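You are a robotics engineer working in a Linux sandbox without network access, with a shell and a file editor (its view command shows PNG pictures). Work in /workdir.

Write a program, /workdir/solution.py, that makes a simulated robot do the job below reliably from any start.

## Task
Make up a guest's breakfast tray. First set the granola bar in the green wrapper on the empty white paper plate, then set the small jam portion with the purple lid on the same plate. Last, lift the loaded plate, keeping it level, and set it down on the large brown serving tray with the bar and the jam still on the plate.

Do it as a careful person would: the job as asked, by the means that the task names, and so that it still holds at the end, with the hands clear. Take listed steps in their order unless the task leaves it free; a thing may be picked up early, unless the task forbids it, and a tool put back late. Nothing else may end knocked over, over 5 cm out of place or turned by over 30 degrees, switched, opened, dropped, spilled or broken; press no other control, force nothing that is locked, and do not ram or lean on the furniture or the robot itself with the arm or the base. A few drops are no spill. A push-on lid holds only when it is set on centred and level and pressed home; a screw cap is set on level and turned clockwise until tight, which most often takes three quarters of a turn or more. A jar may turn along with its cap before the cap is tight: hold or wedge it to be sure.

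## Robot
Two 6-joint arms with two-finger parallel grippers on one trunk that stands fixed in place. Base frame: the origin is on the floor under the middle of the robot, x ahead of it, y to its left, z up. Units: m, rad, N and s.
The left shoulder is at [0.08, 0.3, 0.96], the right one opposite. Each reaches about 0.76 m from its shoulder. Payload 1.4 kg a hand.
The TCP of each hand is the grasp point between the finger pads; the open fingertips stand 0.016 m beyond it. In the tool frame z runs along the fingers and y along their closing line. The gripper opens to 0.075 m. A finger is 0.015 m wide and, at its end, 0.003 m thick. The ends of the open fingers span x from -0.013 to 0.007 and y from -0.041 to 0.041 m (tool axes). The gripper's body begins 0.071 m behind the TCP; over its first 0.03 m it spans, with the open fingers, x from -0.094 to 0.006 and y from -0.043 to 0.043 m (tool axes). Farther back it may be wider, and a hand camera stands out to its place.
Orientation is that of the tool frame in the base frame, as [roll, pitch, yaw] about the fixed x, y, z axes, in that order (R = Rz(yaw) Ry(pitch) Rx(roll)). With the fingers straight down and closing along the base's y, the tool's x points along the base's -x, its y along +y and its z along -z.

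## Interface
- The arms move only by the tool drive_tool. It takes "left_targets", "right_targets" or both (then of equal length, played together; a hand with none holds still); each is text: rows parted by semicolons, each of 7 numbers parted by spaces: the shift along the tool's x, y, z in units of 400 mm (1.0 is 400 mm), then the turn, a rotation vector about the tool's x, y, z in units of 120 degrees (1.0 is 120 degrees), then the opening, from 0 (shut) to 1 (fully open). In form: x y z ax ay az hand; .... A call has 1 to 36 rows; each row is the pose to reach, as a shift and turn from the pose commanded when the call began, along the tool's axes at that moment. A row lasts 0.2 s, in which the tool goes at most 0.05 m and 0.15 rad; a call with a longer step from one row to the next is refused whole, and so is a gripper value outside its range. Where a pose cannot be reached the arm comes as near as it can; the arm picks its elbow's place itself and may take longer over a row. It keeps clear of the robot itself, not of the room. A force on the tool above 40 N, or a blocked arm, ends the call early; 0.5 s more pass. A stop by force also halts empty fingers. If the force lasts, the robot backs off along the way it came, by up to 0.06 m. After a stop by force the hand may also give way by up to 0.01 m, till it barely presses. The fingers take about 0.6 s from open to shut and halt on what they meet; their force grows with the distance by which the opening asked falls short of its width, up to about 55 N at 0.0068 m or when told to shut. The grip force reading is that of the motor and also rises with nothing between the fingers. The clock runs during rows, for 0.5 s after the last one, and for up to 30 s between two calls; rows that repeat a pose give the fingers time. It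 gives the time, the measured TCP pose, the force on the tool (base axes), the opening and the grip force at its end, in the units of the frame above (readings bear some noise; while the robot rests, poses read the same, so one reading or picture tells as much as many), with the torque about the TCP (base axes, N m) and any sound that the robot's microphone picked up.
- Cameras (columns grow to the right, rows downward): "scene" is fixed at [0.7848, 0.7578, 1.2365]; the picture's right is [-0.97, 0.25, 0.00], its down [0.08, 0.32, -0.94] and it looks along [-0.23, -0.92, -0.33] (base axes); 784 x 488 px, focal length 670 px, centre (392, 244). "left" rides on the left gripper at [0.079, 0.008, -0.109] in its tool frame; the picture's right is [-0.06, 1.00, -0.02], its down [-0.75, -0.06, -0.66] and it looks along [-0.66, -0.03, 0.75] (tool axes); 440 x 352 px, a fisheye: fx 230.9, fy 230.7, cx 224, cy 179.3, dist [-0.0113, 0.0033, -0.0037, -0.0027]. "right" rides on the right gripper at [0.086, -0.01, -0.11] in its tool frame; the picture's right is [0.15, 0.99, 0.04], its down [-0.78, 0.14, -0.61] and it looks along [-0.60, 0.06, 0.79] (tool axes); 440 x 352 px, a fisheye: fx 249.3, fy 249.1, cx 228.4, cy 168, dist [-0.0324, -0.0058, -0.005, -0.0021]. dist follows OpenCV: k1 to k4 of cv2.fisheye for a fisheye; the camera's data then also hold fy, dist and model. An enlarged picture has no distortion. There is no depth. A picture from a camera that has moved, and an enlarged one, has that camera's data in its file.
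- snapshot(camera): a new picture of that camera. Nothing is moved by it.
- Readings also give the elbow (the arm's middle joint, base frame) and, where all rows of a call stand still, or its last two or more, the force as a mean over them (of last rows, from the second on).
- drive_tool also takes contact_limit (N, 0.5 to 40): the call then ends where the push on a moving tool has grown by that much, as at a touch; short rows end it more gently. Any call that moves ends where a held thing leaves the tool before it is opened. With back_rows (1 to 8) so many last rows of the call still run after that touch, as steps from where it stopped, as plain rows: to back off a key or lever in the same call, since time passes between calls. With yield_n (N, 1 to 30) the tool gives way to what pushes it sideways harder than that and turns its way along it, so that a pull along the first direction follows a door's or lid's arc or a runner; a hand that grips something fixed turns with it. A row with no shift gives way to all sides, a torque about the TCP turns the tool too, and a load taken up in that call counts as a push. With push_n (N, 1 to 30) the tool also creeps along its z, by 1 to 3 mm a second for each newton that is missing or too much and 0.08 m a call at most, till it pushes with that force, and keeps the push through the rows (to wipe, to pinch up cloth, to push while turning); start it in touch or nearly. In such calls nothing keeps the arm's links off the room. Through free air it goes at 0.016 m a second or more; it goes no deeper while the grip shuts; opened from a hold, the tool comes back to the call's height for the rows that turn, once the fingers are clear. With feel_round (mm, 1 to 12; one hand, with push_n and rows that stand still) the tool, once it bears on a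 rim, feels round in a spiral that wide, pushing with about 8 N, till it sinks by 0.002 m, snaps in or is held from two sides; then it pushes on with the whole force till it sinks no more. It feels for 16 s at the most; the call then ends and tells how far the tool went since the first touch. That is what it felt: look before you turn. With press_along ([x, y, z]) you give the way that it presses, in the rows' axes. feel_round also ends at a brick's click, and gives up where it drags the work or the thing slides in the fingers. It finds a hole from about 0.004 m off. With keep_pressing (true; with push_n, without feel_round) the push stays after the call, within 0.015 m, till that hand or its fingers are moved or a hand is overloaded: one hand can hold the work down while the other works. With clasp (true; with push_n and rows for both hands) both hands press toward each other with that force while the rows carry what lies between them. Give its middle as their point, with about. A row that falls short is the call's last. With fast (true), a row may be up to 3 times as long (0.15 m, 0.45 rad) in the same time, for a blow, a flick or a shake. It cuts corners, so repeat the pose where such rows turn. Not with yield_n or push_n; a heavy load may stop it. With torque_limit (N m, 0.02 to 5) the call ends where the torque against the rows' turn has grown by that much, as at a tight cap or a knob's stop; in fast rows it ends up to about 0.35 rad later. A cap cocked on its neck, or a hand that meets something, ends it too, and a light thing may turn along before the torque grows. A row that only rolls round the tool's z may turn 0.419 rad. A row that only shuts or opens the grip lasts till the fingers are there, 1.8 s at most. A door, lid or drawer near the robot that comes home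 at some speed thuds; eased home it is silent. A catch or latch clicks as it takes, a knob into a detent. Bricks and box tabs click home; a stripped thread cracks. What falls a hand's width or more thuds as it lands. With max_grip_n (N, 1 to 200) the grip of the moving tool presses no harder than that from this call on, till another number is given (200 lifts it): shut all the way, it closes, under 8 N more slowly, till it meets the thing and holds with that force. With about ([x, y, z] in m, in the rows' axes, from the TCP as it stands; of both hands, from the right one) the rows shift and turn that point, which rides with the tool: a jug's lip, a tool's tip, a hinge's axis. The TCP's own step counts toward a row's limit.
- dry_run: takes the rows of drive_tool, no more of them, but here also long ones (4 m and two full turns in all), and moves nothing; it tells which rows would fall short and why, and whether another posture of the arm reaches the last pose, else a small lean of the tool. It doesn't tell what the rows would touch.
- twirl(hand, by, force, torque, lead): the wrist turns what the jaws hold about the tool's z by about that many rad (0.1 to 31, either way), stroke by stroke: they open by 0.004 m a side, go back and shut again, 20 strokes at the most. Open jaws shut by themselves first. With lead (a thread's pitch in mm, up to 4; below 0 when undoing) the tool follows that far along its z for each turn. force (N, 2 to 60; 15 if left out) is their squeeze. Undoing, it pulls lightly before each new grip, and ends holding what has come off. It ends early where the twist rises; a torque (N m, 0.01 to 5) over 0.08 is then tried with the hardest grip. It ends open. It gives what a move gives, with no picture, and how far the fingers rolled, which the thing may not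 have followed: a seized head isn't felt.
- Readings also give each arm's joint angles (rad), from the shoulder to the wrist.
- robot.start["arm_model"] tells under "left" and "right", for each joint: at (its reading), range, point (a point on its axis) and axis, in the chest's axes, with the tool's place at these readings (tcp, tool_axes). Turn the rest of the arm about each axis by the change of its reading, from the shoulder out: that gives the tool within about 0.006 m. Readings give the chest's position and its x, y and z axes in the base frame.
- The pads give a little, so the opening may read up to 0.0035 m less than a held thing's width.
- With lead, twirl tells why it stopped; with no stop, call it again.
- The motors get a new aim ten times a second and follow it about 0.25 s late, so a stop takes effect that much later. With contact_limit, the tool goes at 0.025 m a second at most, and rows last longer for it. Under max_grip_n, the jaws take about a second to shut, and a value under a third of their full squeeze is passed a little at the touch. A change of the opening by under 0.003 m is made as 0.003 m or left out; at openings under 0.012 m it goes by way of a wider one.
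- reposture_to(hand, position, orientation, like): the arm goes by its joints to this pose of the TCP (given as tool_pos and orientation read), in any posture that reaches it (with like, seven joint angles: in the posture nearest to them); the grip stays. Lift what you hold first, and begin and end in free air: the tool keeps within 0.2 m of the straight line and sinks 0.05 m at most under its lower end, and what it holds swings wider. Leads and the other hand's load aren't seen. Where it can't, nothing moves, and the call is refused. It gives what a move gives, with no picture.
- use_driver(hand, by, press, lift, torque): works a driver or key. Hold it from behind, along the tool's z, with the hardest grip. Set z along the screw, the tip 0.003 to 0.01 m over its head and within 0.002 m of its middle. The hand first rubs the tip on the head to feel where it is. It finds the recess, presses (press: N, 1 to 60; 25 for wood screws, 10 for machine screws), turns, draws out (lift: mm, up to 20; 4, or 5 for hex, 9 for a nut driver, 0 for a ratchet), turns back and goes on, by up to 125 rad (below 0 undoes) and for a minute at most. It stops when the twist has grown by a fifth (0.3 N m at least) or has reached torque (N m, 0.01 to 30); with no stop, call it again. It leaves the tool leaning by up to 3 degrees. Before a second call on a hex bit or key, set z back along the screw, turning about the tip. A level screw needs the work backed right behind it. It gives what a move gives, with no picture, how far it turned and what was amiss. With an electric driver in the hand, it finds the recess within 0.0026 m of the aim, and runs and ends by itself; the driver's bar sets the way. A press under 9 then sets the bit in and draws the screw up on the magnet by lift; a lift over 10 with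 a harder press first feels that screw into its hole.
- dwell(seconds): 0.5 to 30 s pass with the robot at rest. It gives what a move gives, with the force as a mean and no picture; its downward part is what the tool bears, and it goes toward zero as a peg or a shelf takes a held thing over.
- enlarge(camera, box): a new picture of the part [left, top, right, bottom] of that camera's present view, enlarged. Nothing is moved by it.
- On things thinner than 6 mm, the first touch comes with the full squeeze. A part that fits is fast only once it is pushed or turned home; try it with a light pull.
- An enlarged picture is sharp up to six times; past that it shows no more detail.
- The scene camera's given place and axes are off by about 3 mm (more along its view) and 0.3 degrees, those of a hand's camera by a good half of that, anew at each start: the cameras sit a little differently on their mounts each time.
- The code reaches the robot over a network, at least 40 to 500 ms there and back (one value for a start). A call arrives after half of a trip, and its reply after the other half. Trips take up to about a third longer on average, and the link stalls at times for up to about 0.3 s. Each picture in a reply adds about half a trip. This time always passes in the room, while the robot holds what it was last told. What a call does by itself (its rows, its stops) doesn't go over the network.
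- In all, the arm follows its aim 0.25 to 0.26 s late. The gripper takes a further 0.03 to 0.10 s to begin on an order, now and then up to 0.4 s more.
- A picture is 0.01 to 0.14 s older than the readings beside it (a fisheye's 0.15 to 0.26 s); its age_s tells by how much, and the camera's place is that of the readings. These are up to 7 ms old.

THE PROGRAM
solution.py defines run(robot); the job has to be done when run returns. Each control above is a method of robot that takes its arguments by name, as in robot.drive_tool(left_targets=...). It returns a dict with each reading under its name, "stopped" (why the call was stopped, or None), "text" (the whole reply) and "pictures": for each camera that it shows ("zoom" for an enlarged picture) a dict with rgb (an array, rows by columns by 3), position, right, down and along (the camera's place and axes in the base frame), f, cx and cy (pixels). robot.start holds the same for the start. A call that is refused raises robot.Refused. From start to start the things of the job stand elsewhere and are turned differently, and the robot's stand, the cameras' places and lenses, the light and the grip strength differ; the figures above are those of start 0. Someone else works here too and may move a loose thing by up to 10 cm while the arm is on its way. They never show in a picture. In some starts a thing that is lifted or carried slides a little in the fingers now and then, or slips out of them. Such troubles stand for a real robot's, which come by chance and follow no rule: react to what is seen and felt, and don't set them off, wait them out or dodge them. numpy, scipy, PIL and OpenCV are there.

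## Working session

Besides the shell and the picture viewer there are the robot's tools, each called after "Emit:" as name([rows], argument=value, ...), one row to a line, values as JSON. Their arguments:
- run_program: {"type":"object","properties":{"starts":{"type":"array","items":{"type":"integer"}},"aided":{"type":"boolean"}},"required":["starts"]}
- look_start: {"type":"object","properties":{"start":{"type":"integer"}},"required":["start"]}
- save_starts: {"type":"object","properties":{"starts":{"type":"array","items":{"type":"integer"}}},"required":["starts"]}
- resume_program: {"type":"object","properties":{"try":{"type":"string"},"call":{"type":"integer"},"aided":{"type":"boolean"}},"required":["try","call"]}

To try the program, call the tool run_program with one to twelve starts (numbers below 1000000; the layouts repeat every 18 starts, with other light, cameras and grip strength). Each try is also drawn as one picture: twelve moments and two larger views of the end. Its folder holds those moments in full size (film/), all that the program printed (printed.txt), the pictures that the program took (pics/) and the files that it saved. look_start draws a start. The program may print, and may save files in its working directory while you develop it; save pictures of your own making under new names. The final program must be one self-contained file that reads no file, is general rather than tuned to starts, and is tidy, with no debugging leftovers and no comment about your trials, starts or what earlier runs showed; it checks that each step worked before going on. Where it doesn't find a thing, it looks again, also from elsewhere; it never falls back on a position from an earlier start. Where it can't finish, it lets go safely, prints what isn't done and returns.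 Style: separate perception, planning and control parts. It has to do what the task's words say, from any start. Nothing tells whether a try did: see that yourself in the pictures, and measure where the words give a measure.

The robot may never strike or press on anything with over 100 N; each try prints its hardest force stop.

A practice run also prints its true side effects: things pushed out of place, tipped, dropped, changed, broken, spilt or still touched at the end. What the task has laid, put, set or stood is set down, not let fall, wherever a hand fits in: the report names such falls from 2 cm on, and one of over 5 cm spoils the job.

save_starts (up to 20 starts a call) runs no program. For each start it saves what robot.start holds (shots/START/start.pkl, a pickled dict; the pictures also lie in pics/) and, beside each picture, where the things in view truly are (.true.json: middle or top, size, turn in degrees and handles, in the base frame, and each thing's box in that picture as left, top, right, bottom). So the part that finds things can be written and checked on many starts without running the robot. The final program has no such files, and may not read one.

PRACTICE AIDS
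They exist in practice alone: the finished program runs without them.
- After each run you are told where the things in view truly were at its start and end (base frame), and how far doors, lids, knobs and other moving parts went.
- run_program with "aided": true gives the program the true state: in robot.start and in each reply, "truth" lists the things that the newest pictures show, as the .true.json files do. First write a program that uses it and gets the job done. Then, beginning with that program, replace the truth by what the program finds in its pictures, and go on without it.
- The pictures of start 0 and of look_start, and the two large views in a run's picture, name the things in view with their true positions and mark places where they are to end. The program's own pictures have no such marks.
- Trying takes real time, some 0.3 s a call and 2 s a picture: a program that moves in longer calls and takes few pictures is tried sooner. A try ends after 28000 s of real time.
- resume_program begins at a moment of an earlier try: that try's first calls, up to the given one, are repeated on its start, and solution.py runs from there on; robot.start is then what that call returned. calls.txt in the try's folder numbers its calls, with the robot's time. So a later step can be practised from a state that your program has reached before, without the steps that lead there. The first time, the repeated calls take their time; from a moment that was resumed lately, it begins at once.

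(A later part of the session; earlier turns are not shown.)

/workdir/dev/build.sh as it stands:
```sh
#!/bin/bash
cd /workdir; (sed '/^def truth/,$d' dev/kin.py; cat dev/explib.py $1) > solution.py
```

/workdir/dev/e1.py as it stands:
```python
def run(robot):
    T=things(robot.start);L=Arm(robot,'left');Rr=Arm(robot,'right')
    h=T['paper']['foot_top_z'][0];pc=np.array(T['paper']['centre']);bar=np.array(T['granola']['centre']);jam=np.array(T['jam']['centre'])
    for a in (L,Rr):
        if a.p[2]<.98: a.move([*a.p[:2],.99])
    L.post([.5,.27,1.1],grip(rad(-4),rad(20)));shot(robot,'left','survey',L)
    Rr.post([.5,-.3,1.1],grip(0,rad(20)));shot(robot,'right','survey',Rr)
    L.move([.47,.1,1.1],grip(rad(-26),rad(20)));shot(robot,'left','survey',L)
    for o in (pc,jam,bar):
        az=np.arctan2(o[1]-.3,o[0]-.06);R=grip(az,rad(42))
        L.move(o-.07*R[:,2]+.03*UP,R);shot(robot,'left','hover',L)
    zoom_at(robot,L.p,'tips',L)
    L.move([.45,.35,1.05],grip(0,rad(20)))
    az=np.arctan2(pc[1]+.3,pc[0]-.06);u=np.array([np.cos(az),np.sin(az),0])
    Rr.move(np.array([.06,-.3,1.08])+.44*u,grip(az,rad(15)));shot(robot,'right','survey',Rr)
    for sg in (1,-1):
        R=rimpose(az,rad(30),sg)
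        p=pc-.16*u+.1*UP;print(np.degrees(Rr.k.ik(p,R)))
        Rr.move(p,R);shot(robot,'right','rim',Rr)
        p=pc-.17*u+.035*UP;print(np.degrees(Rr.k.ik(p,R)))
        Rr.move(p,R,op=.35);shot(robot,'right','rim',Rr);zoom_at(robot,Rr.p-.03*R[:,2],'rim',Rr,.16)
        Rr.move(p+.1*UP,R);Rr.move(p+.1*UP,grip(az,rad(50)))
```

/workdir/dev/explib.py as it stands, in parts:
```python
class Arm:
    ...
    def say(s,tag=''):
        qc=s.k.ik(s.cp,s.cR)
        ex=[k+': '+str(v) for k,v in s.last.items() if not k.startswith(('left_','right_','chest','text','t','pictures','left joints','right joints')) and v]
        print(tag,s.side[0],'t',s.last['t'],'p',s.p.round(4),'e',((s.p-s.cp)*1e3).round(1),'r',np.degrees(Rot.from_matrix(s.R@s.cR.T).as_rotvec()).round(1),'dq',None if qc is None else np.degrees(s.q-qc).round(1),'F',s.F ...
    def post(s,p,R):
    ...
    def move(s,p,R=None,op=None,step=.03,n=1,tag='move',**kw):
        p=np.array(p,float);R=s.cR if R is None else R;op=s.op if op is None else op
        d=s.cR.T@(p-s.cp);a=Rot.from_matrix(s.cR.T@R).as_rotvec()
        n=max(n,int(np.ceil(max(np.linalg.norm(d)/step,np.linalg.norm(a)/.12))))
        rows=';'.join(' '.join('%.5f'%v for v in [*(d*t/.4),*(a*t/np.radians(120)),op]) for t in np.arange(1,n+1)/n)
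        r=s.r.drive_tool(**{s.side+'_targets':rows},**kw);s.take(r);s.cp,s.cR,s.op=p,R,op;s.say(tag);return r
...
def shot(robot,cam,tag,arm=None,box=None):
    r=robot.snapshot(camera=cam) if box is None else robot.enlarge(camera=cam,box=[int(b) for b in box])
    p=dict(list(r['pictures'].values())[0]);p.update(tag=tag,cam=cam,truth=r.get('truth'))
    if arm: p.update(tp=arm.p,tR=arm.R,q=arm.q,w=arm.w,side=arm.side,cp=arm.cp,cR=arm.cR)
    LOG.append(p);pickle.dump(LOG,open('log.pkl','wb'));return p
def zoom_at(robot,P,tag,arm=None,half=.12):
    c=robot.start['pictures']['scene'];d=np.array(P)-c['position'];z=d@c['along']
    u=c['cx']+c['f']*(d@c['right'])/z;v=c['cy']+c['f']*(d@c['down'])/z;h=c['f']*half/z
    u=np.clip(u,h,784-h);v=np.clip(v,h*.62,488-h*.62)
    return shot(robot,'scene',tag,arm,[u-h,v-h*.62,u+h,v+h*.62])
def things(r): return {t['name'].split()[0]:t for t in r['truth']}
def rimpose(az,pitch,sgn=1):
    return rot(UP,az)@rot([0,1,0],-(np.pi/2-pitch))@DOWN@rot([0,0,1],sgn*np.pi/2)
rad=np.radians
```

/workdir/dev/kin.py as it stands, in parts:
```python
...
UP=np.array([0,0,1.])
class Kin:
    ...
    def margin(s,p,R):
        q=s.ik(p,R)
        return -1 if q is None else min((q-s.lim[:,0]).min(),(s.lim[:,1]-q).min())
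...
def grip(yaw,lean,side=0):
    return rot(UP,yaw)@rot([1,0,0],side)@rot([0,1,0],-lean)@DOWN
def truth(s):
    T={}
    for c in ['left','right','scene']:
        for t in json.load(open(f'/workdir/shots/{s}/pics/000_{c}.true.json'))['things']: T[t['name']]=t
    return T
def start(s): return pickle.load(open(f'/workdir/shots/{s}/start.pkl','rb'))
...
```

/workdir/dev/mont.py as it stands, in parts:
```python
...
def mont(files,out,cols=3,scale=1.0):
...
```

Emit:
run_program(starts=[0,15], aided=true)

```text
start 0: the program crashed; ended at 3 s after 2 calls; force stops 0; side effects: none; picture: runs/004_start0/film.png
truly, at the start (base frame, m): granola bar middle [0.638, 0.21, 0.872], turned -77.0 degrees; paper plate middle [0.537, 0.028, 0.873], turned -17.0 degrees; jam portion middle [0.503, 0.225, 0.871], turned -74.0 degrees; serving tray middle [0.705, -0.324, 0.873], turned -102.0 degrees; plastic cup middle [0.748, 0.445, 0.911], turned 29.0 degrees; upper cutlery drawer middle [0.679, -0.481, 0.654], slid to 0.0 (shut 0.0, open 0.42); crockery cupboard door middle [0.487, 0.238, 0.48], turned to 0.0 degrees (shut 0.0, open 100.0)
truly, at the end (base frame, m): granola bar middle [0.638, 0.21, 0.872], turned -77.0 degrees; paper plate middle [0.537, 0.028, 0.873], turned -17.0 degrees; jam portion middle [0.503, 0.225, 0.871], turned -74.0 degrees; serving tray middle [0.705, -0.324, 0.873], turned -102.0 degrees; plastic cup middle [0.748, 0.445, 0.911], turned 29.0 degrees
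truly, parts that move: upper cutlery drawer slides from 0 (shut) to 420 (open) mm: 0 at the start, 0 to 0 on the way, 0 at the end; crockery cupboard door turns from 0 (shut) to 100 (open) degrees: 0 at the start, 0 to 0 on the way, 0 at the end
move l t 1.4 p [0.3984 0.2986 0.984 ] e [-1.   0.2 -6. ] r [0.  0.7 0.1] dq [-0.   0.4  0.9 -0.6 -0.  -0. ] F [-4.6  0.9 -4.1] w 0.0749 0.1
move r t 2.8 p [ 0.397  -0.2995  0.9857] e [ 0.4  0.2 -4.3] r [0.1 0.6 0.1] dq [-0.1  0.6  0.3 -0.3 -0.   0. ] F [ 0.6  0.5 -1.3] w 0.0749 0.1
Traceback (most recent call last):
  File "solution.py", line 85, in run
    L.post([.5,.27,1.1],grip(rad(-4),rad(20)));shot(robot,'left','survey',L)
    ~~~~~~^^^^^^^^^^^^^^^^^^^^^^^^^^^^^^^^^^^^
  File "solution.py", line 57, in post
    r=s.r.reposture_to(hand=s.side,position=list(map(float,p)),orientation=list(map(float,Rot.from_matrix(R).as_euler('xyz'))),like=[float(x) for x in np.insert(q,2,0)])
                                                                                                                                                       ~~~~~~~~~^^^^^^^
IndexError: index 2 is out of bounds for axis 0 with size 1

start 15: the program crashed; ended at 3 s after 2 calls; force stops 0; side effects: none; picture: runs/004_start15/film.png
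truly, at the start (base frame, m): granola bar middle [0.624, 0.203, 0.878], turned -142.0 degrees; paper plate middle [0.621, 0.02, 0.878], turned 12.0 degrees; jam portion middle [0.724, 0.186, 0.876], turned 83.0 degrees; serving tray middle [0.729, -0.314, 0.879], turned -81.0 degrees; upper cutlery drawer middle [0.666, -0.495, 0.66], slid to 0.0498 (shut 0.0, open 0.42); plastic fork tray middle [0.755, -0.357, 0.636], turned -93.0 degrees
truly, at the end (base frame, m): granola bar middle [0.624, 0.203, 0.878], turned -142.0 degrees; paper plate middle [0.621, 0.02, 0.878], turned 12.0 degrees; jam portion middle [0.724, 0.186, 0.876], turned 83.0 degrees; serving tray middle [0.729, -0.314, 0.879], turned -81.0 degrees
truly, parts that move: upper cutlery drawer slides from 0 (shut) to 420 (open) mm: 49.8 at the start, 49.8 to 49.8 on the way, 49.8 at the end
move l t 1.4 p [0.3952 0.2999 0.9841] e [-1.4  0.3 -5.9] r [0. 1. 0.] dq [-0.1  0.5  0.8 -0.4  0.  -0.1] F [-4.7 -1.3 -3.4] w 0.0751 0.0
move r t 2.9 p [ 0.3921 -0.3027  0.9853] e [-1.5  0.3 -4.7] r [ 0.   0.7 -0. ] dq [ 0.   0.2  0.8 -0.3  0.   0.1] F [-5.8 -0.4 -3.5] w 0.0751 0.2
Traceback (most recent call last):
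  File "solution.py", line 85, in run
    L.post([.5,.27,1.1],grip(rad(-4),rad(20)));shot(robot,'left','survey',L)
    ~~~~~~^^^^^^^^^^^^^^^^^^^^^^^^^^^^^^^^^^^^
  File "solution.py", line 57, in post
    r=s.r.reposture_to(hand=s.side,position=list(map(float,p)),orientation=list(map(float,Rot.from_matrix(R).as_euler('xyz'))),like=[float(x) for x in np.insert(q,2,0)])
                                                                                                                                                       ~~~~~~~~~^^^^^^^
IndexError: index 2 is out of bounds for axis 0 with size 1
```

```bash
cd /workdir/dev; cat > reach.py <<'E'
from kin import *
exec(open('explib.py').read())
k=Kin(start(0),'left')
def rng(z,R):
    r=[x for x in np.arange(.2,.85,.005) if k.margin([.06+x,.3,z],R)>.05]
    return '%.2f-%.2f'%(r[0],r[-1]) if r else '    -    '
zs=(.88,.92,.96,1.0,1.05,1.1,1.15)
print('lean',*['%9.2f'%z for z in zs])
for lean in (0,10,20,30,40,45,50,60): print('%4d'%lean,*[rng(z,grip(0,rad(lean))) for z in zs])
for pitch in (20,30,40,50,60,70,90): print('rim%d'%pitch,*[rng(z,rimpose(0,rad(pitch))) for z in zs])
E
python3 reach.py
```

```text
lean      0.88      0.92      0.96      1.00      1.05      1.10      1.15
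   0 0.20-0.46 0.20-0.43 0.20-0.40 0.20-0.33     -         -         -    
  10 0.20-0.51 0.20-0.49 0.20-0.47 0.20-0.43 0.20-0.33     -         -    
  20 0.20-0.55 0.20-0.54 0.20-0.52 0.20-0.49 0.20-0.44 0.23-0.33     -    
  30 0.20-0.60 0.20-0.58 0.20-0.56 0.20-0.54 0.20-0.51 0.20-0.46 0.27-0.33
  40 0.20-0.64 0.20-0.63 0.20-0.61 0.20-0.59 0.20-0.56 0.20-0.52 0.20-0.46
  45 0.20-0.66 0.20-0.65 0.20-0.63 0.20-0.62 0.20-0.59 0.20-0.55 0.20-0.50
  50 0.20-0.68 0.20-0.67 0.20-0.66 0.20-0.64 0.20-0.61 0.20-0.57 0.20-0.53
  60 0.27-0.72 0.20-0.71 0.20-0.70 0.20-0.68 0.20-0.66 0.20-0.63 0.20-0.59
rim20 0.34-0.76 0.33-0.76 0.29-0.75 0.20-0.75 0.20-0.73 0.20-0.71 0.20-0.68
rim30 0.32-0.74 0.28-0.74 0.20-0.73 0.20-0.72 0.20-0.70 0.20-0.67 0.20-0.64
rim40 0.26-0.71 0.20-0.71 0.20-0.69 0.20-0.68 0.20-0.66 0.20-0.63 0.20-0.59
rim50 0.20-0.68 0.20-0.67 0.20-0.65 0.20-0.64 0.20-0.61 0.20-0.57 0.20-0.53
rim60 0.20-0.64 0.20-0.63 0.20-0.61 0.20-0.59 0.20-0.56 0.20-0.52 0.24-0.44
rim70 0.20-0.60 0.20-0.58 0.20-0.56 0.20-0.54 0.20-0.50 0.23-0.42     -    
rim90 0.20-0.50 0.20-0.48 0.20-0.44 0.20-0.37     -         -         -    
```

```bash
cd /workdir; sed -i 's/\[.5,.27,1.1\]/[.47,.27,1.05]/; s/\[.5,-.3,1.1\]/[.47,-.3,1.05]/; s/\[.47,.1,1.1\]/[.43,.12,1.05]/; s/np.array(\[.06,-.3,1.08\])+.44\*u,grip(az,rad(15))/np.array([.06,-.3,1.05])+.41*u,grip(az,rad(20))/' dev/e1.py; dev/build.sh dev/e1.py
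```

```text
(no output)
```

Emit:
run_program(starts=[0], aided=true)

```text
start 0: the program ran to its end; ended at 39 s after 32 calls; force stops 0; side effects: none; picture: runs/005_start0/film.png
truly, at the start (base frame, m): granola bar middle [0.638, 0.21, 0.872], turned -77.0 degrees; paper plate middle [0.537, 0.028, 0.873], turned -17.0 degrees; jam portion middle [0.503, 0.225, 0.871], turned -74.0 degrees; serving tray middle [0.705, -0.324, 0.873], turned -102.0 degrees; plastic cup middle [0.748, 0.445, 0.911], turned 29.0 degrees; upper cutlery drawer middle [0.679, -0.481, 0.654], slid to 0.0 (shut 0.0, open 0.42); crockery cupboard door middle [0.487, 0.238, 0.48], turned to 0.0 degrees (shut 0.0, open 100.0)
truly, at the end (base frame, m): granola bar middle [0.638, 0.21, 0.872], turned -77.0 degrees; paper plate middle [0.537, 0.028, 0.873], turned -17.0 degrees; jam portion middle [0.503, 0.225, 0.871], turned -74.0 degrees; serving tray middle [0.705, -0.324, 0.873], turned -102.0 degrees; plastic cup middle [0.748, 0.445, 0.911], turned 29.0 degrees
truly, parts that move: upper cutlery drawer slides from 0 (shut) to 420 (open) mm: 0 at the start, 0 to 0 on the way, 0 at the end; crockery cupboard door turns from 0 (shut) to 100 (open) degrees: 0 at the start, 0 to 0 on the way, 0 at the end
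0.1
post r t 5.0 p [ 0.4683 -0.2995  1.0502] e [-1.7  0.5  0.2] r [-0.2  0.2  0.1] dq [ 0.2 -0.1  0.1  0.2  0.2  0. ] F [-9.7  0.8 -5.9] w 0.0749 0.0
move l t 7.2 p [0.4323 0.1194 1.0539] e [ 2.3 -0.6  3.9] r [-0.3 -0.4  0.3] dq [-0.1  0.6 -1.9  0.7  0.   0.2] F [-8.2  3.5 -5.9] w 0.0749 0.0
move l t 9.0 p [0.497  0.0537 0.9604] e [0.7 2.5 5.4] r [-0.  -0.3  0.5] dq [-0.2 -0.5 -0.3  0.6  0.3  0.1] F [-1.6  1.8  0.1] w 0.0749 0.1
move l t 11.2 p [0.4593 0.2326 0.9513] e [ 2.5 -0.2 -1.7] r [ 0.4  0.5 -0. ] dq [ 0.   1.  -0.9  0.5  0.3 -0.2] F [ 7.3 -0.4  1.8] w 0.0749 0.1
move l t 13.0 p [0.5939 0.2157 0.9598] e [ 2.2 -1.5  5.8] r [-0.1 -0.7 -0.3] dq [ 0.1 -0.2 -0.7  0.1 -0.1 -0.1] F [-10.1   1.3  -3.6] w 0.0749 0.0
move l t 15.6 p [0.4512 0.3512 1.0457] e [ 1.2  1.2 -4.3] r [0.2 0.5 0.3] dq [-0.   0.4  0.3 -0.4  0.4  0.1] F [ 2.6 -0.4 -0.9] w 0.0749 0.0
move r t 18.2 p [ 0.3986 -0.0686  1.0532] e [ 0.8 -0.9  3.2] r [ 0.1 -0.2  0. ] dq [-0.1  0.1 -0.9  0.5 -0.1 -0.1] F [5.2 3.7 4.1] w 0.0749 0.1
[ 25.391347    -4.75356562 139.48271793 -14.42277621  82.11701876
  85.41366212]
move r t 22.1 p [ 0.407  -0.0649  0.9707] e [ 1.8 -2.2 -2.3] r [-0.2  0.3 -0. ] dq [-0.5  0.5 -0.3  0.2 -0.3 -0.3] F [2.9 0.4 3.1] w 0.0749 0.0
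[ 25.05316298   5.22136949 149.02067406 -33.9115684   81.82511666
  85.24120221]
move r t 23.5 p [ 0.3997 -0.0687  0.9098] e [ 2.8 -0.4  1.8] r [ 0.2 -0.6 -0.1] dq [-0.1  0.2 -0.2 -0.6 -0.  -0.2] F [0.1 0.8 4.9] w 0.0261 0.0
move r t 25.3 p [ 0.3946 -0.0703  1.001 ] e [-2.3 -2.  -7. ] r [-0.3  0.6  0. ] dq [-0.1  0.1  1.1 -0.6 -0.1 -0.2] F [-0.6  1.5 -3.6] w 0.0261 0.2
move r t 28.8 p [ 0.3953 -0.0692  1.0082] e [-1.6 -0.9  0.2] r [ 0.3 -0.2 -0.2] dq [-0.  -0.7  0.6 -0.4  0.1  0.3] F [-3.4 -2.6 -1.6] w 0.0261 0.1
[ 43.59257674  -4.75881937 139.5150733  -14.45208289  97.86305524
 -85.42795942]
move r t 32.2 p [ 0.4067 -0.0637  0.9752] e [ 1.5 -1.   2.2] r [ 0.1  0.  -0.6] dq [-0.1 -0.1 -0.6  0.6  0.5  0.3] F [0.4 0.4 0.5] w 0.0261 0.0
[ 43.92970542   5.22924185 149.04892207 -33.95005467  98.15405322
 -85.25606113]
move r t 33.6 p [ 0.3981 -0.0707  0.9123] e [ 1.2 -2.4  4.3] r [ 0.4 -0.1 -0.6] dq [-0.2 -1.  -0.3  0.9  0.2  0.2] F [-0.2 -0.6  2.7] w 0.0261 0.0
move r t 35.4 p [ 0.3972 -0.0721  1.0008] e [ 0.3 -3.8 -7.2] r [-0.4  0.6 -0.4] dq [-0.4  0.4  0.7 -0.4 -0.1  0.1] F [ 1.7 -0.6 -3.9] w 0.0261 0.1
move r t 38.8 p [ 0.3957 -0.0677  1.0081] e [-1.2  0.6  0.1] r [-0.2 -0.2  0.2] dq [ 0.2 -0.3  0.2 -0.2  0.1 -0.2] F [-0.9  1.2  0. ] w 0.0261 0.0
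```

```bash
cd /workdir; ls runs/005_start0; cat > dev/cam.py <<'E'
import numpy as np,cv2,pickle
def project(c,P):
    P=np.asarray(P,float);d=(P-c['position'])@np.array([c['right'],c['down'],c['along']]).T
    if c.get('model')=='fisheye':
        r=np.hypot(d[...,0],d[...,1])+1e-12;t=np.arctan2(r,d[...,2]);k=c['dist']
        s=t*(1+k[0]*t**2+k[1]*t**4+k[2]*t**6+k[3]*t**8)/r;s=np.where(t>1.4,np.nan,s)
    else: s=np.where(d[...,2]>0,1/d[...,2],np.nan)
    return np.stack([c['cx']+c['f']*s*d[...,0],c['cy']+c.get('fy',c['f'])*s*d[...,1]],-1)
def outline(t):
    c=np.array(t['centre']);c[2]=t['foot_top_z'][1];s=t['size'];a=np.radians(t['yaw'])
    if 'plate' in t['name']:
        th=np.linspace(0,2*np.pi,73);return c+s[0]/2*np.c_[np.cos(th),np.sin(th),0*th]
    k=np.array([[1,1],[1,-1],[-1,-1],[-1,1],[1,1]])*np.array(s[:2])/2
    k=np.concatenate([np.linspace(k[i],k[i+1],12) for i in range(4)])
    return c+np.c_[k@np.array([[np.cos(a),np.sin(a)],[-np.sin(a),np.cos(a)]]),0*k[:,0]]
def draw(im,uv,col=(0,0,255)):
    for u in uv:
        if np.isfinite(u).all() and abs(u).max()<3000: cv2.circle(im,(int(round(u[0])),int(round(u[1]))),0,col,-1)
def annotated(p,T=None):
    im=p['rgb'][...,::-1].copy()
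    for t in (T or p.get('truth') or []):
        if 'size' in t: draw(im,project(p,outline(t)))
    if 'tp' in p:
        for sy in(1,-1):
            draw(im,project(p,[p['tp']+p['tR']@[x,sy*p['w']/2,.016] for x in np.linspace(-.013,.007,30)]),(0,255,255))
        draw(im,project(p,[p['tp']+p['tR']@[0,0,z] for z in np.linspace(-.1,0,50)]),(0,255,0))
    return im
E
cd dev; python3 -c "
from cam import *; from mont import mont; from kin import truth
L=pickle.load(open('../runs/005_start0/log.pkl','rb'));T=list(truth(0).values())
mont([annotated(p,T) for p in L if p['cam']!='scene'],'m1.png',4)
mont([annotated(p,T) for p in L if p['cam']=='scene'],'m2.png',2)
"
```

```text
calls.txt
film
film.png
log.pkl
pics
printed.txt
solution.py
```

View /workdir/dev/m1.png

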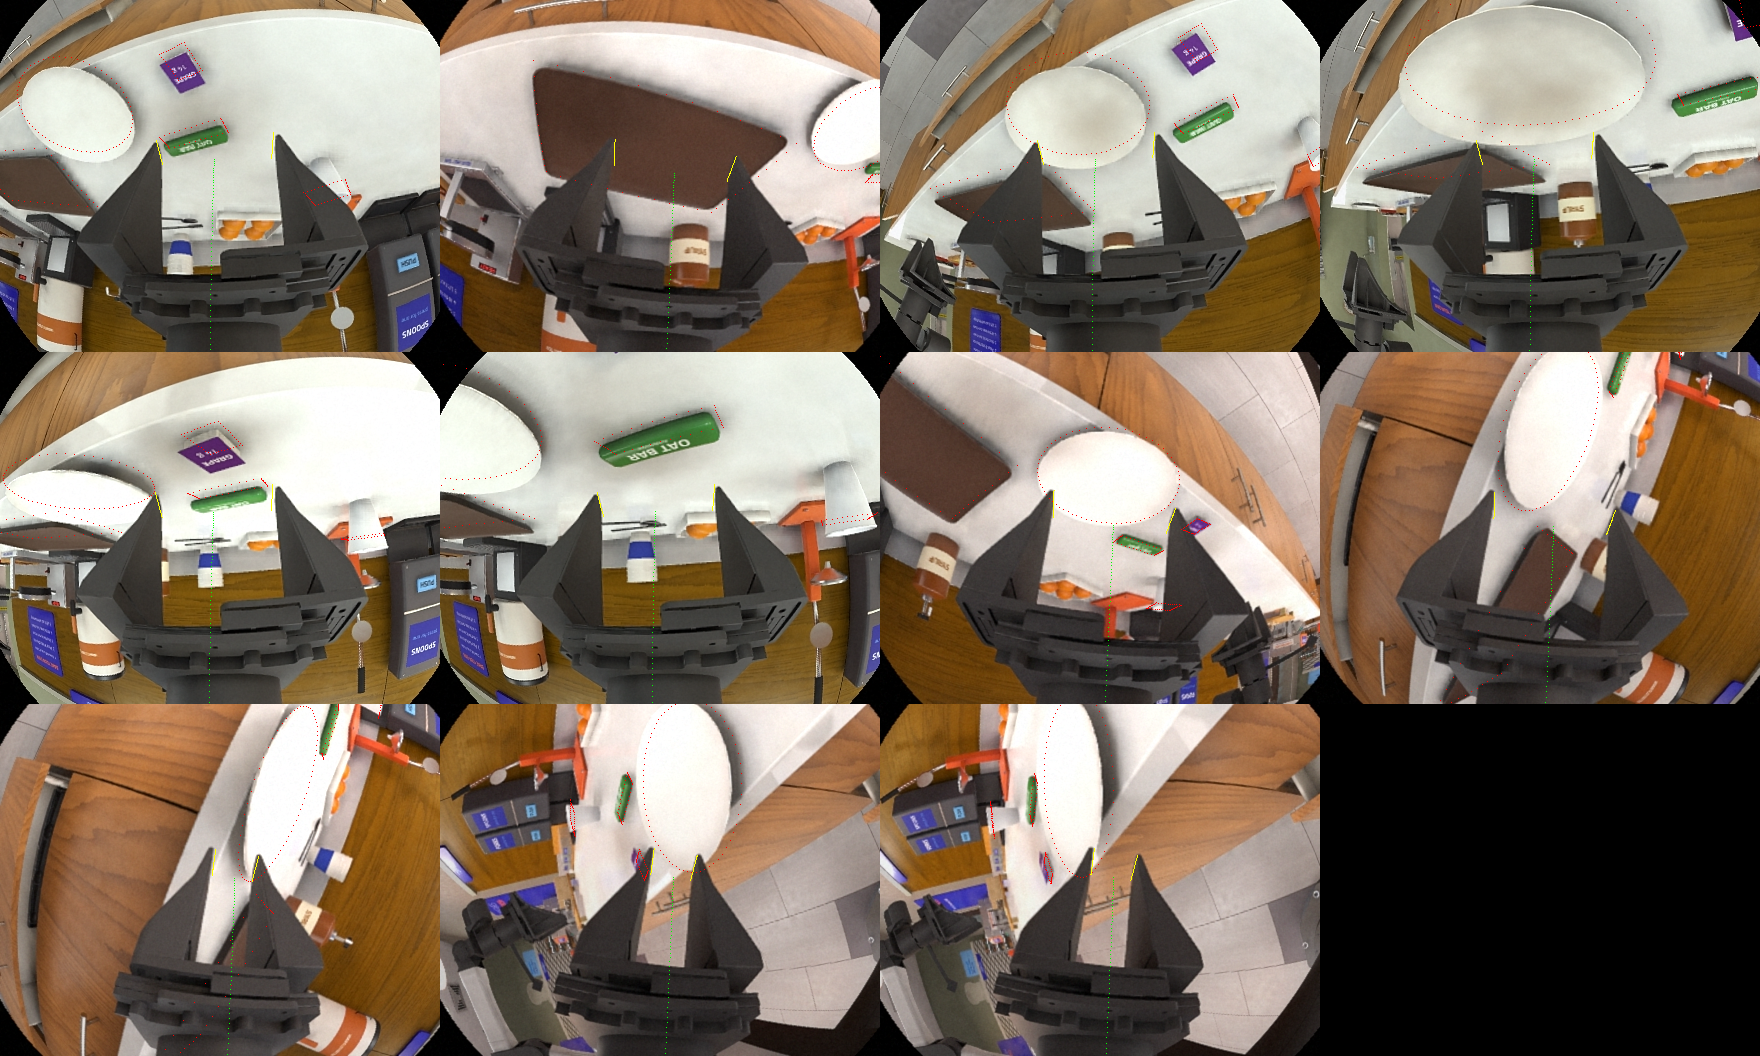

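View /workdir/dev/m2.png

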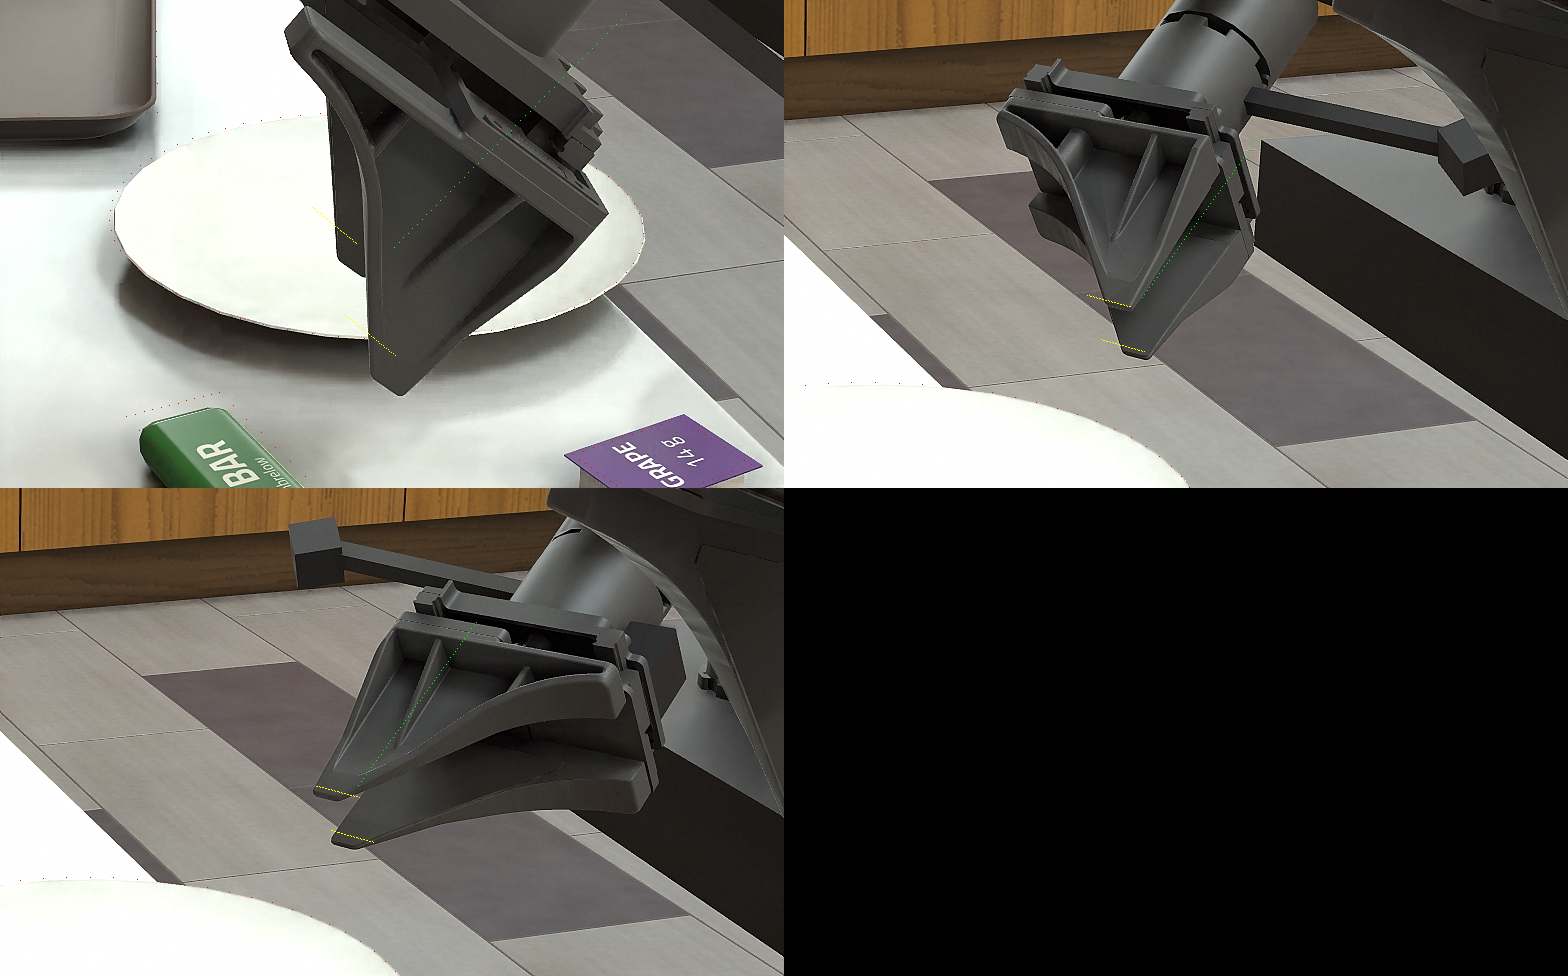

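```bash
cd /workdir; sed -i "s/^        print(tag,s.side\[0\]/        note(tag,s.side[0]/" dev/explib.py; cat >> dev/explib.py <<'E'
def note(*a):
    with open('notes.txt','a') as f: print(*a,file=f)
E
cat > dev/e2.py <<'E'
def run(robot):
    T=things(robot.start);L=Arm(robot,'left');Rr=Arm(robot,'right')
    pickle.dump(robot.start,open('start.pkl','wb'))
    h=T['paper']['foot_top_z'][0];pc=np.array(T['paper']['centre']);bar=np.array(T['granola']['centre']);jam=np.array(T['jam']['centre'])
    for a in (L,Rr):
        if a.p[2]<.98: a.move([*a.p[:2],.99])
    L.move([.46,.22,1.05],grip(rad(-11),rad(20)));shot(robot,'left','survey',L)
    Rr.move([.46,-.25,1.05],grip(rad(7),rad(20)));shot(robot,'right','survey',Rr)
    zoom_at(robot,(pc+bar+jam)/3,'things',None,.22)
    for n,o in (('plate',pc),('jam',jam),('bar',bar)):
        az=np.arctan2(o[1]-.3,o[0]-.06);R=grip(az,rad(44));u=np.array([np.cos(az),np.sin(az),0])
        for d,z in ((.06,.075),(.02,.05)):
            p=o-d*u+z*UP
            while L.k.margin(p+.005*u,R)<0: p=p-.005*u
            L.move(p,R,op=.85);shot(robot,'left',n,L)
        L.move(p+.03*UP-.03*u)
    L.move([.45,.35,1.05],grip(0,rad(20)))
    az=np.arctan2(pc[1]+.3,pc[0]-.06);u=np.array([np.cos(az),np.sin(az),0])
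    Rr.move(np.array([.06,-.3,1.05])+.41*u,grip(az,rad(20)));shot(robot,'right','survey',Rr)
    for sg in (1,-1):
        R=rimpose(az,rad(32),sg)
        p=pc-.16*u+.1*UP
        Rr.move(p,R,op=.35);shot(robot,'right','rim',Rr)
        p=pc-.155*u+.04*UP
        Rr.move(p,R);shot(robot,'right','rim',Rr)
        Rr.move(p+.1*UP,R);Rr.move(p+.1*UP,grip(az,rad(50)))
    Rr.move([.36,-.12,.95],rimpose(rad(0),rad(5),-1),op=1);Rr.move([.36,-.12,h+.005]);c=shot(robot,'right','low',Rr);shot(robot,'right','lowzoom',Rr,[150,40,310,270])
E
dev/build.sh dev/e2.py
```

```text
(no output)
```

Emit:
run_program(starts=[1,2,4,11,13,14,24,33], aided=true)

```text
start 1: the program ran to its end; ended at 50 s after 41 calls; force stops 0; side effects: none; picture: runs/006_start1/film.png
truly, at the start (base frame, m): granola bar middle [0.531, 0.408, 0.871], turned -58.0 degrees; paper plate middle [0.603, 0.091, 0.872], turned 1.0 degrees; jam portion middle [0.61, 0.313, 0.87], turned 151.0 degrees; serving tray middle [0.745, -0.249, 0.872], turned -97.0 degrees
truly, at the end (base frame, m): granola bar middle [0.531, 0.408, 0.871], turned -58.0 degrees; paper plate middle [0.603, 0.091, 0.872], turned 1.0 degrees; jam portion middle [0.61, 0.313, 0.87], turned 151.0 degrees; serving tray middle [0.745, -0.249, 0.872], turned -97.0 degrees
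truly, parts that move: crockery cupboard door turns from 0 (shut) to 100 (open) degrees: 0 at the start, 0 to 0 on the way, 0 at the end

start 2: the program ran to its end; ended at 46 s after 39 calls; force stops 0; side effects: none; picture: runs/006_start2/film.png
truly, at the start (base frame, m): granola bar middle [0.642, 0.194, 0.868], turned 125.0 degrees; paper plate middle [0.635, -0.051, 0.869], turned 11.0 degrees; jam portion middle [0.672, 0.099, 0.867], turned -32.0 degrees; serving tray middle [0.739, -0.441, 0.869], turned -92.0 degrees
truly, at the end (base frame, m): granola bar middle [0.642, 0.194, 0.868], turned 125.0 degrees; paper plate middle [0.635, -0.051, 0.869], turned 11.0 degrees; jam portion middle [0.672, 0.099, 0.867], turned -32.0 degrees; serving tray middle [0.739, -0.441, 0.869], turned -92.0 degrees

start 4: the program ran to its end; ended at 46 s after 41 calls; force stops 0; side effects: none; picture: runs/006_start4/film.png
truly, at the start (base frame, m): granola bar middle [0.668, 0.303, 0.878], turned -13.0 degrees; paper plate middle [0.589, 0.036, 0.878], turned -13.0 degrees; jam portion middle [0.661, 0.185, 0.877], turned -47.0 degrees; serving tray middle [0.734, -0.331, 0.879], turned 79.0 degrees; upper cutlery drawer middle [0.713, -0.497, 0.66], slid to 0.0 (shut 0.0, open 0.42); crockery cupboard door middle [0.558, 0.23, 0.486], turned to 0.0 degrees (shut 0.0, open 100.0); plastic cup middle [0.834, 0.386, 0.913], turned 88.0 degrees
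truly, at the end (base frame, m): granola bar middle [0.668, 0.303, 0.878], turned -13.0 degrees; paper plate middle [0.589, 0.036, 0.878], turned -13.0 degrees; jam portion middle [0.661, 0.185, 0.877], turned -47.0 degrees; serving tray middle [0.734, -0.331, 0.879], turned 79.0 degrees; plastic cup middle [0.834, 0.386, 0.913], turned 88.0 degrees
truly, parts that move: upper cutlery drawer slides from 0 (shut) to 420 (open) mm: 0 at the start, 0 to 0 on the way, 0 at the end; crockery cupboard door turns from 0 (shut) to 100 (open) degrees: 0 at the start, 0 to 0 on the way, 0 at the end

start 11: the program ran to its end; ended at 57 s after 41 calls; force stops 0; side effects: none; picture: runs/006_start11/film.png
truly, at the start (base frame, m): granola bar middle [0.653, 0.269, 0.883], turned 35.0 degrees; paper plate middle [0.597, -0.031, 0.883], turned 172.0 degrees; jam portion middle [0.581, 0.127, 0.881], turned -84.0 degrees; serving tray middle [0.699, -0.378, 0.884], turned -79.0 degrees; crockery cupboard door middle [0.562, 0.192, 0.49], turned to 0.0 degrees (shut 0.0, open 100.0); upper cutlery drawer middle [0.698, -0.538, 0.665], slid to 0.0 (shut 0.0, open 0.42)
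truly, at the end (base frame, m): granola bar middle [0.653, 0.269, 0.883], turned 35.0 degrees; paper plate middle [0.597, -0.031, 0.883], turned 172.0 degrees; jam portion middle [0.581, 0.127, 0.881], turned -84.0 degrees; serving tray middle [0.699, -0.378, 0.884], turned -79.0 degrees
truly, parts that move: crockery cupboard door turns from 0 (shut) to 100 (open) degrees: 0 at the start, 0 to 0 on the way, 0 at the end; upper cutlery drawer slides from 0 (shut) to 420 (open) mm: 0 at the start, 0 to 0 on the way, 0 at the end

start 13: the program ran to its end; ended at 47 s after 41 calls; force stops 0; side effects: none; picture: runs/006_start13/film.png
truly, at the start (base frame, m): granola bar middle [0.68, 0.302, 0.882], turned 128.0 degrees; paper plate middle [0.584, 0.091, 0.882], turned 10.0 degrees; jam portion middle [0.558, 0.26, 0.881], turned -14.0 degrees; serving tray middle [0.701, -0.235, 0.883], turned 94.0 degrees; crockery cupboard door middle [0.445, 0.267, 0.49], turned to 16.9 degrees (shut 0.0, open 100.0); upper cutlery drawer middle [0.75, -0.424, 0.664], slid to 0.0 (shut 0.0, open 0.42)
truly, at the end (base frame, m): granola bar middle [0.68, 0.302, 0.882], turned 128.0 degrees; paper plate middle [0.584, 0.091, 0.882], turned 10.0 degrees; jam portion middle [0.558, 0.26, 0.881], turned -14.0 degrees; serving tray middle [0.701, -0.235, 0.883], turned 94.0 degrees; plastic cup middle [0.83, 0.461, 0.918], turned 56.0 degrees
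truly, parts that move: crockery cupboard door turns from 0 (shut) to 100 (open) degrees: 16.9 at the start, 16.9 to 16.9 on the way, 16.9 at the end; upper cutlery drawer slides from 0 (shut) to 420 (open) mm: 0 at the start, 0 to 0 on the way, 0 at the end

start 14: the program ran to its end; ended at 53 s after 41 calls; force stops 0; side effects: none; picture: runs/006_start14/film.png
truly, at the start (base frame, m): granola bar middle [0.6, 0.286, 0.876], turned -178.0 degrees; paper plate middle [0.583, -0.004, 0.876], turned -106.0 degrees; jam portion middle [0.568, 0.206, 0.874], turned -121.0 degrees; serving tray middle [0.725, -0.353, 0.877], turned -104.0 degrees; upper cutlery drawer middle [0.671, -0.489, 0.658], slid to 0.0 (shut 0.0, open 0.42); crockery cupboard door middle [0.545, 0.243, 0.483], turned to 0.0 degrees (shut 0.0, open 100.0)
truly, at the end (base frame, m): granola bar middle [0.6, 0.286, 0.876], turned -178.0 degrees; paper plate middle [0.583, -0.004, 0.876], turned -106.0 degrees; jam portion middle [0.568, 0.206, 0.874], turned -121.0 degrees; serving tray middle [0.725, -0.353, 0.877], turned -104.0 degrees; plastic cup middle [0.833, 0.486, 0.915], turned 37.0 degrees
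truly, parts that move: upper cutlery drawer slides from 0 (shut) to 420 (open) mm: 0 at the start, 0 to 0 on the way, 0 at the end; crockery cupboard door turns from 0 (shut) to 100 (open) degrees: 0 at the start, 0 to 0 on the way, 0 at the end

start 24: the program ran to its end; ended at 46 s after 40 calls; force stops 0; side effects: none; picture: runs/006_start24/film.png
truly, at the start (base frame, m): granola bar middle [0.543, 0.289, 0.869], turned 173.0 degrees; paper plate middle [0.553, 0.086, 0.87], turned -5.0 degrees; jam portion middle [0.664, 0.33, 0.868], turned -116.0 degrees; serving tray middle [0.68, -0.353, 0.87], turned 14.0 degrees; upper cutlery drawer middle [0.713, -0.412, 0.651], slid to 0.0 (shut 0.0, open 0.42)
truly, at the end (base frame, m): granola bar middle [0.543, 0.289, 0.869], turned 173.0 degrees; paper plate middle [0.553, 0.086, 0.87], turned -5.0 degrees; jam portion middle [0.664, 0.33, 0.868], turned -116.0 degrees; serving tray middle [0.68, -0.353, 0.87], turned 14.0 degrees
truly, parts that move: upper cutlery drawer slides from 0 (shut) to 420 (open) mm: 0 at the start, 0 to 0 on the way, 0 at the end; crockery cupboard door turns from 0 (shut) to 100 (open) degrees: 0 at the start, 0 to 0 on the way, 0 at the end

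start 33: the program ran to its end; ended at 50 s after 41 calls; force stops 0; side effects: none; picture: runs/006_start33/film.png
truly, at the start (base frame, m): granola bar middle [0.624, 0.203, 0.878], turned -142.0 degrees; paper plate middle [0.621, 0.02, 0.878], turned 12.0 degrees; jam portion middle [0.724, 0.186, 0.876], turned 83.0 degrees; serving tray middle [0.729, -0.314, 0.879], turned -81.0 degrees; upper cutlery drawer middle [0.666, -0.495, 0.66], slid to 0.0498 (shut 0.0, open 0.42); plastic fork tray middle [0.755, -0.357, 0.636], turned -93.0 degrees
truly, at the end (base frame, m): granola bar middle [0.624, 0.203, 0.878], turned -142.0 degrees; paper plate middle [0.621, 0.02, 0.878], turned 12.0 degrees; jam portion middle [0.724, 0.186, 0.876], turned 83.0 degrees; serving tray middle [0.729, -0.314, 0.879], turned -81.0 degrees
truly, parts that move: upper cutlery drawer slides from 0 (shut) to 420 (open) mm: 49.8 at the start, 49.8 to 49.8 on the way, 49.8 at the end
```

```bash
cd /workdir/dev; python3 -c "
from cam import *; from mont import mont; from kin import truth
ims=[];low=[]
for s in (1,2,4,11,13,14,24,33):
    L=pickle.load(open(f'../runs/006_start{s}/log.pkl','rb'))
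    ims+=[L[i]['rgb'][...,::-1] for i in (0,4,6,11,13)]
    if s in (1,11,13,24): low+=[L[-1]['rgb'][...,::-1]]
print([p['tag'] for p in L])
mont(ims,'m1.png',5,.7);mont(low,'m2.png',4)
"
```

```text
['survey', 'survey', 'things', 'plate', 'plate', 'jam', 'jam', 'bar', 'bar', 'survey', 'rim', 'rim', 'rim', 'rim', 'low', 'lowzoom']
```

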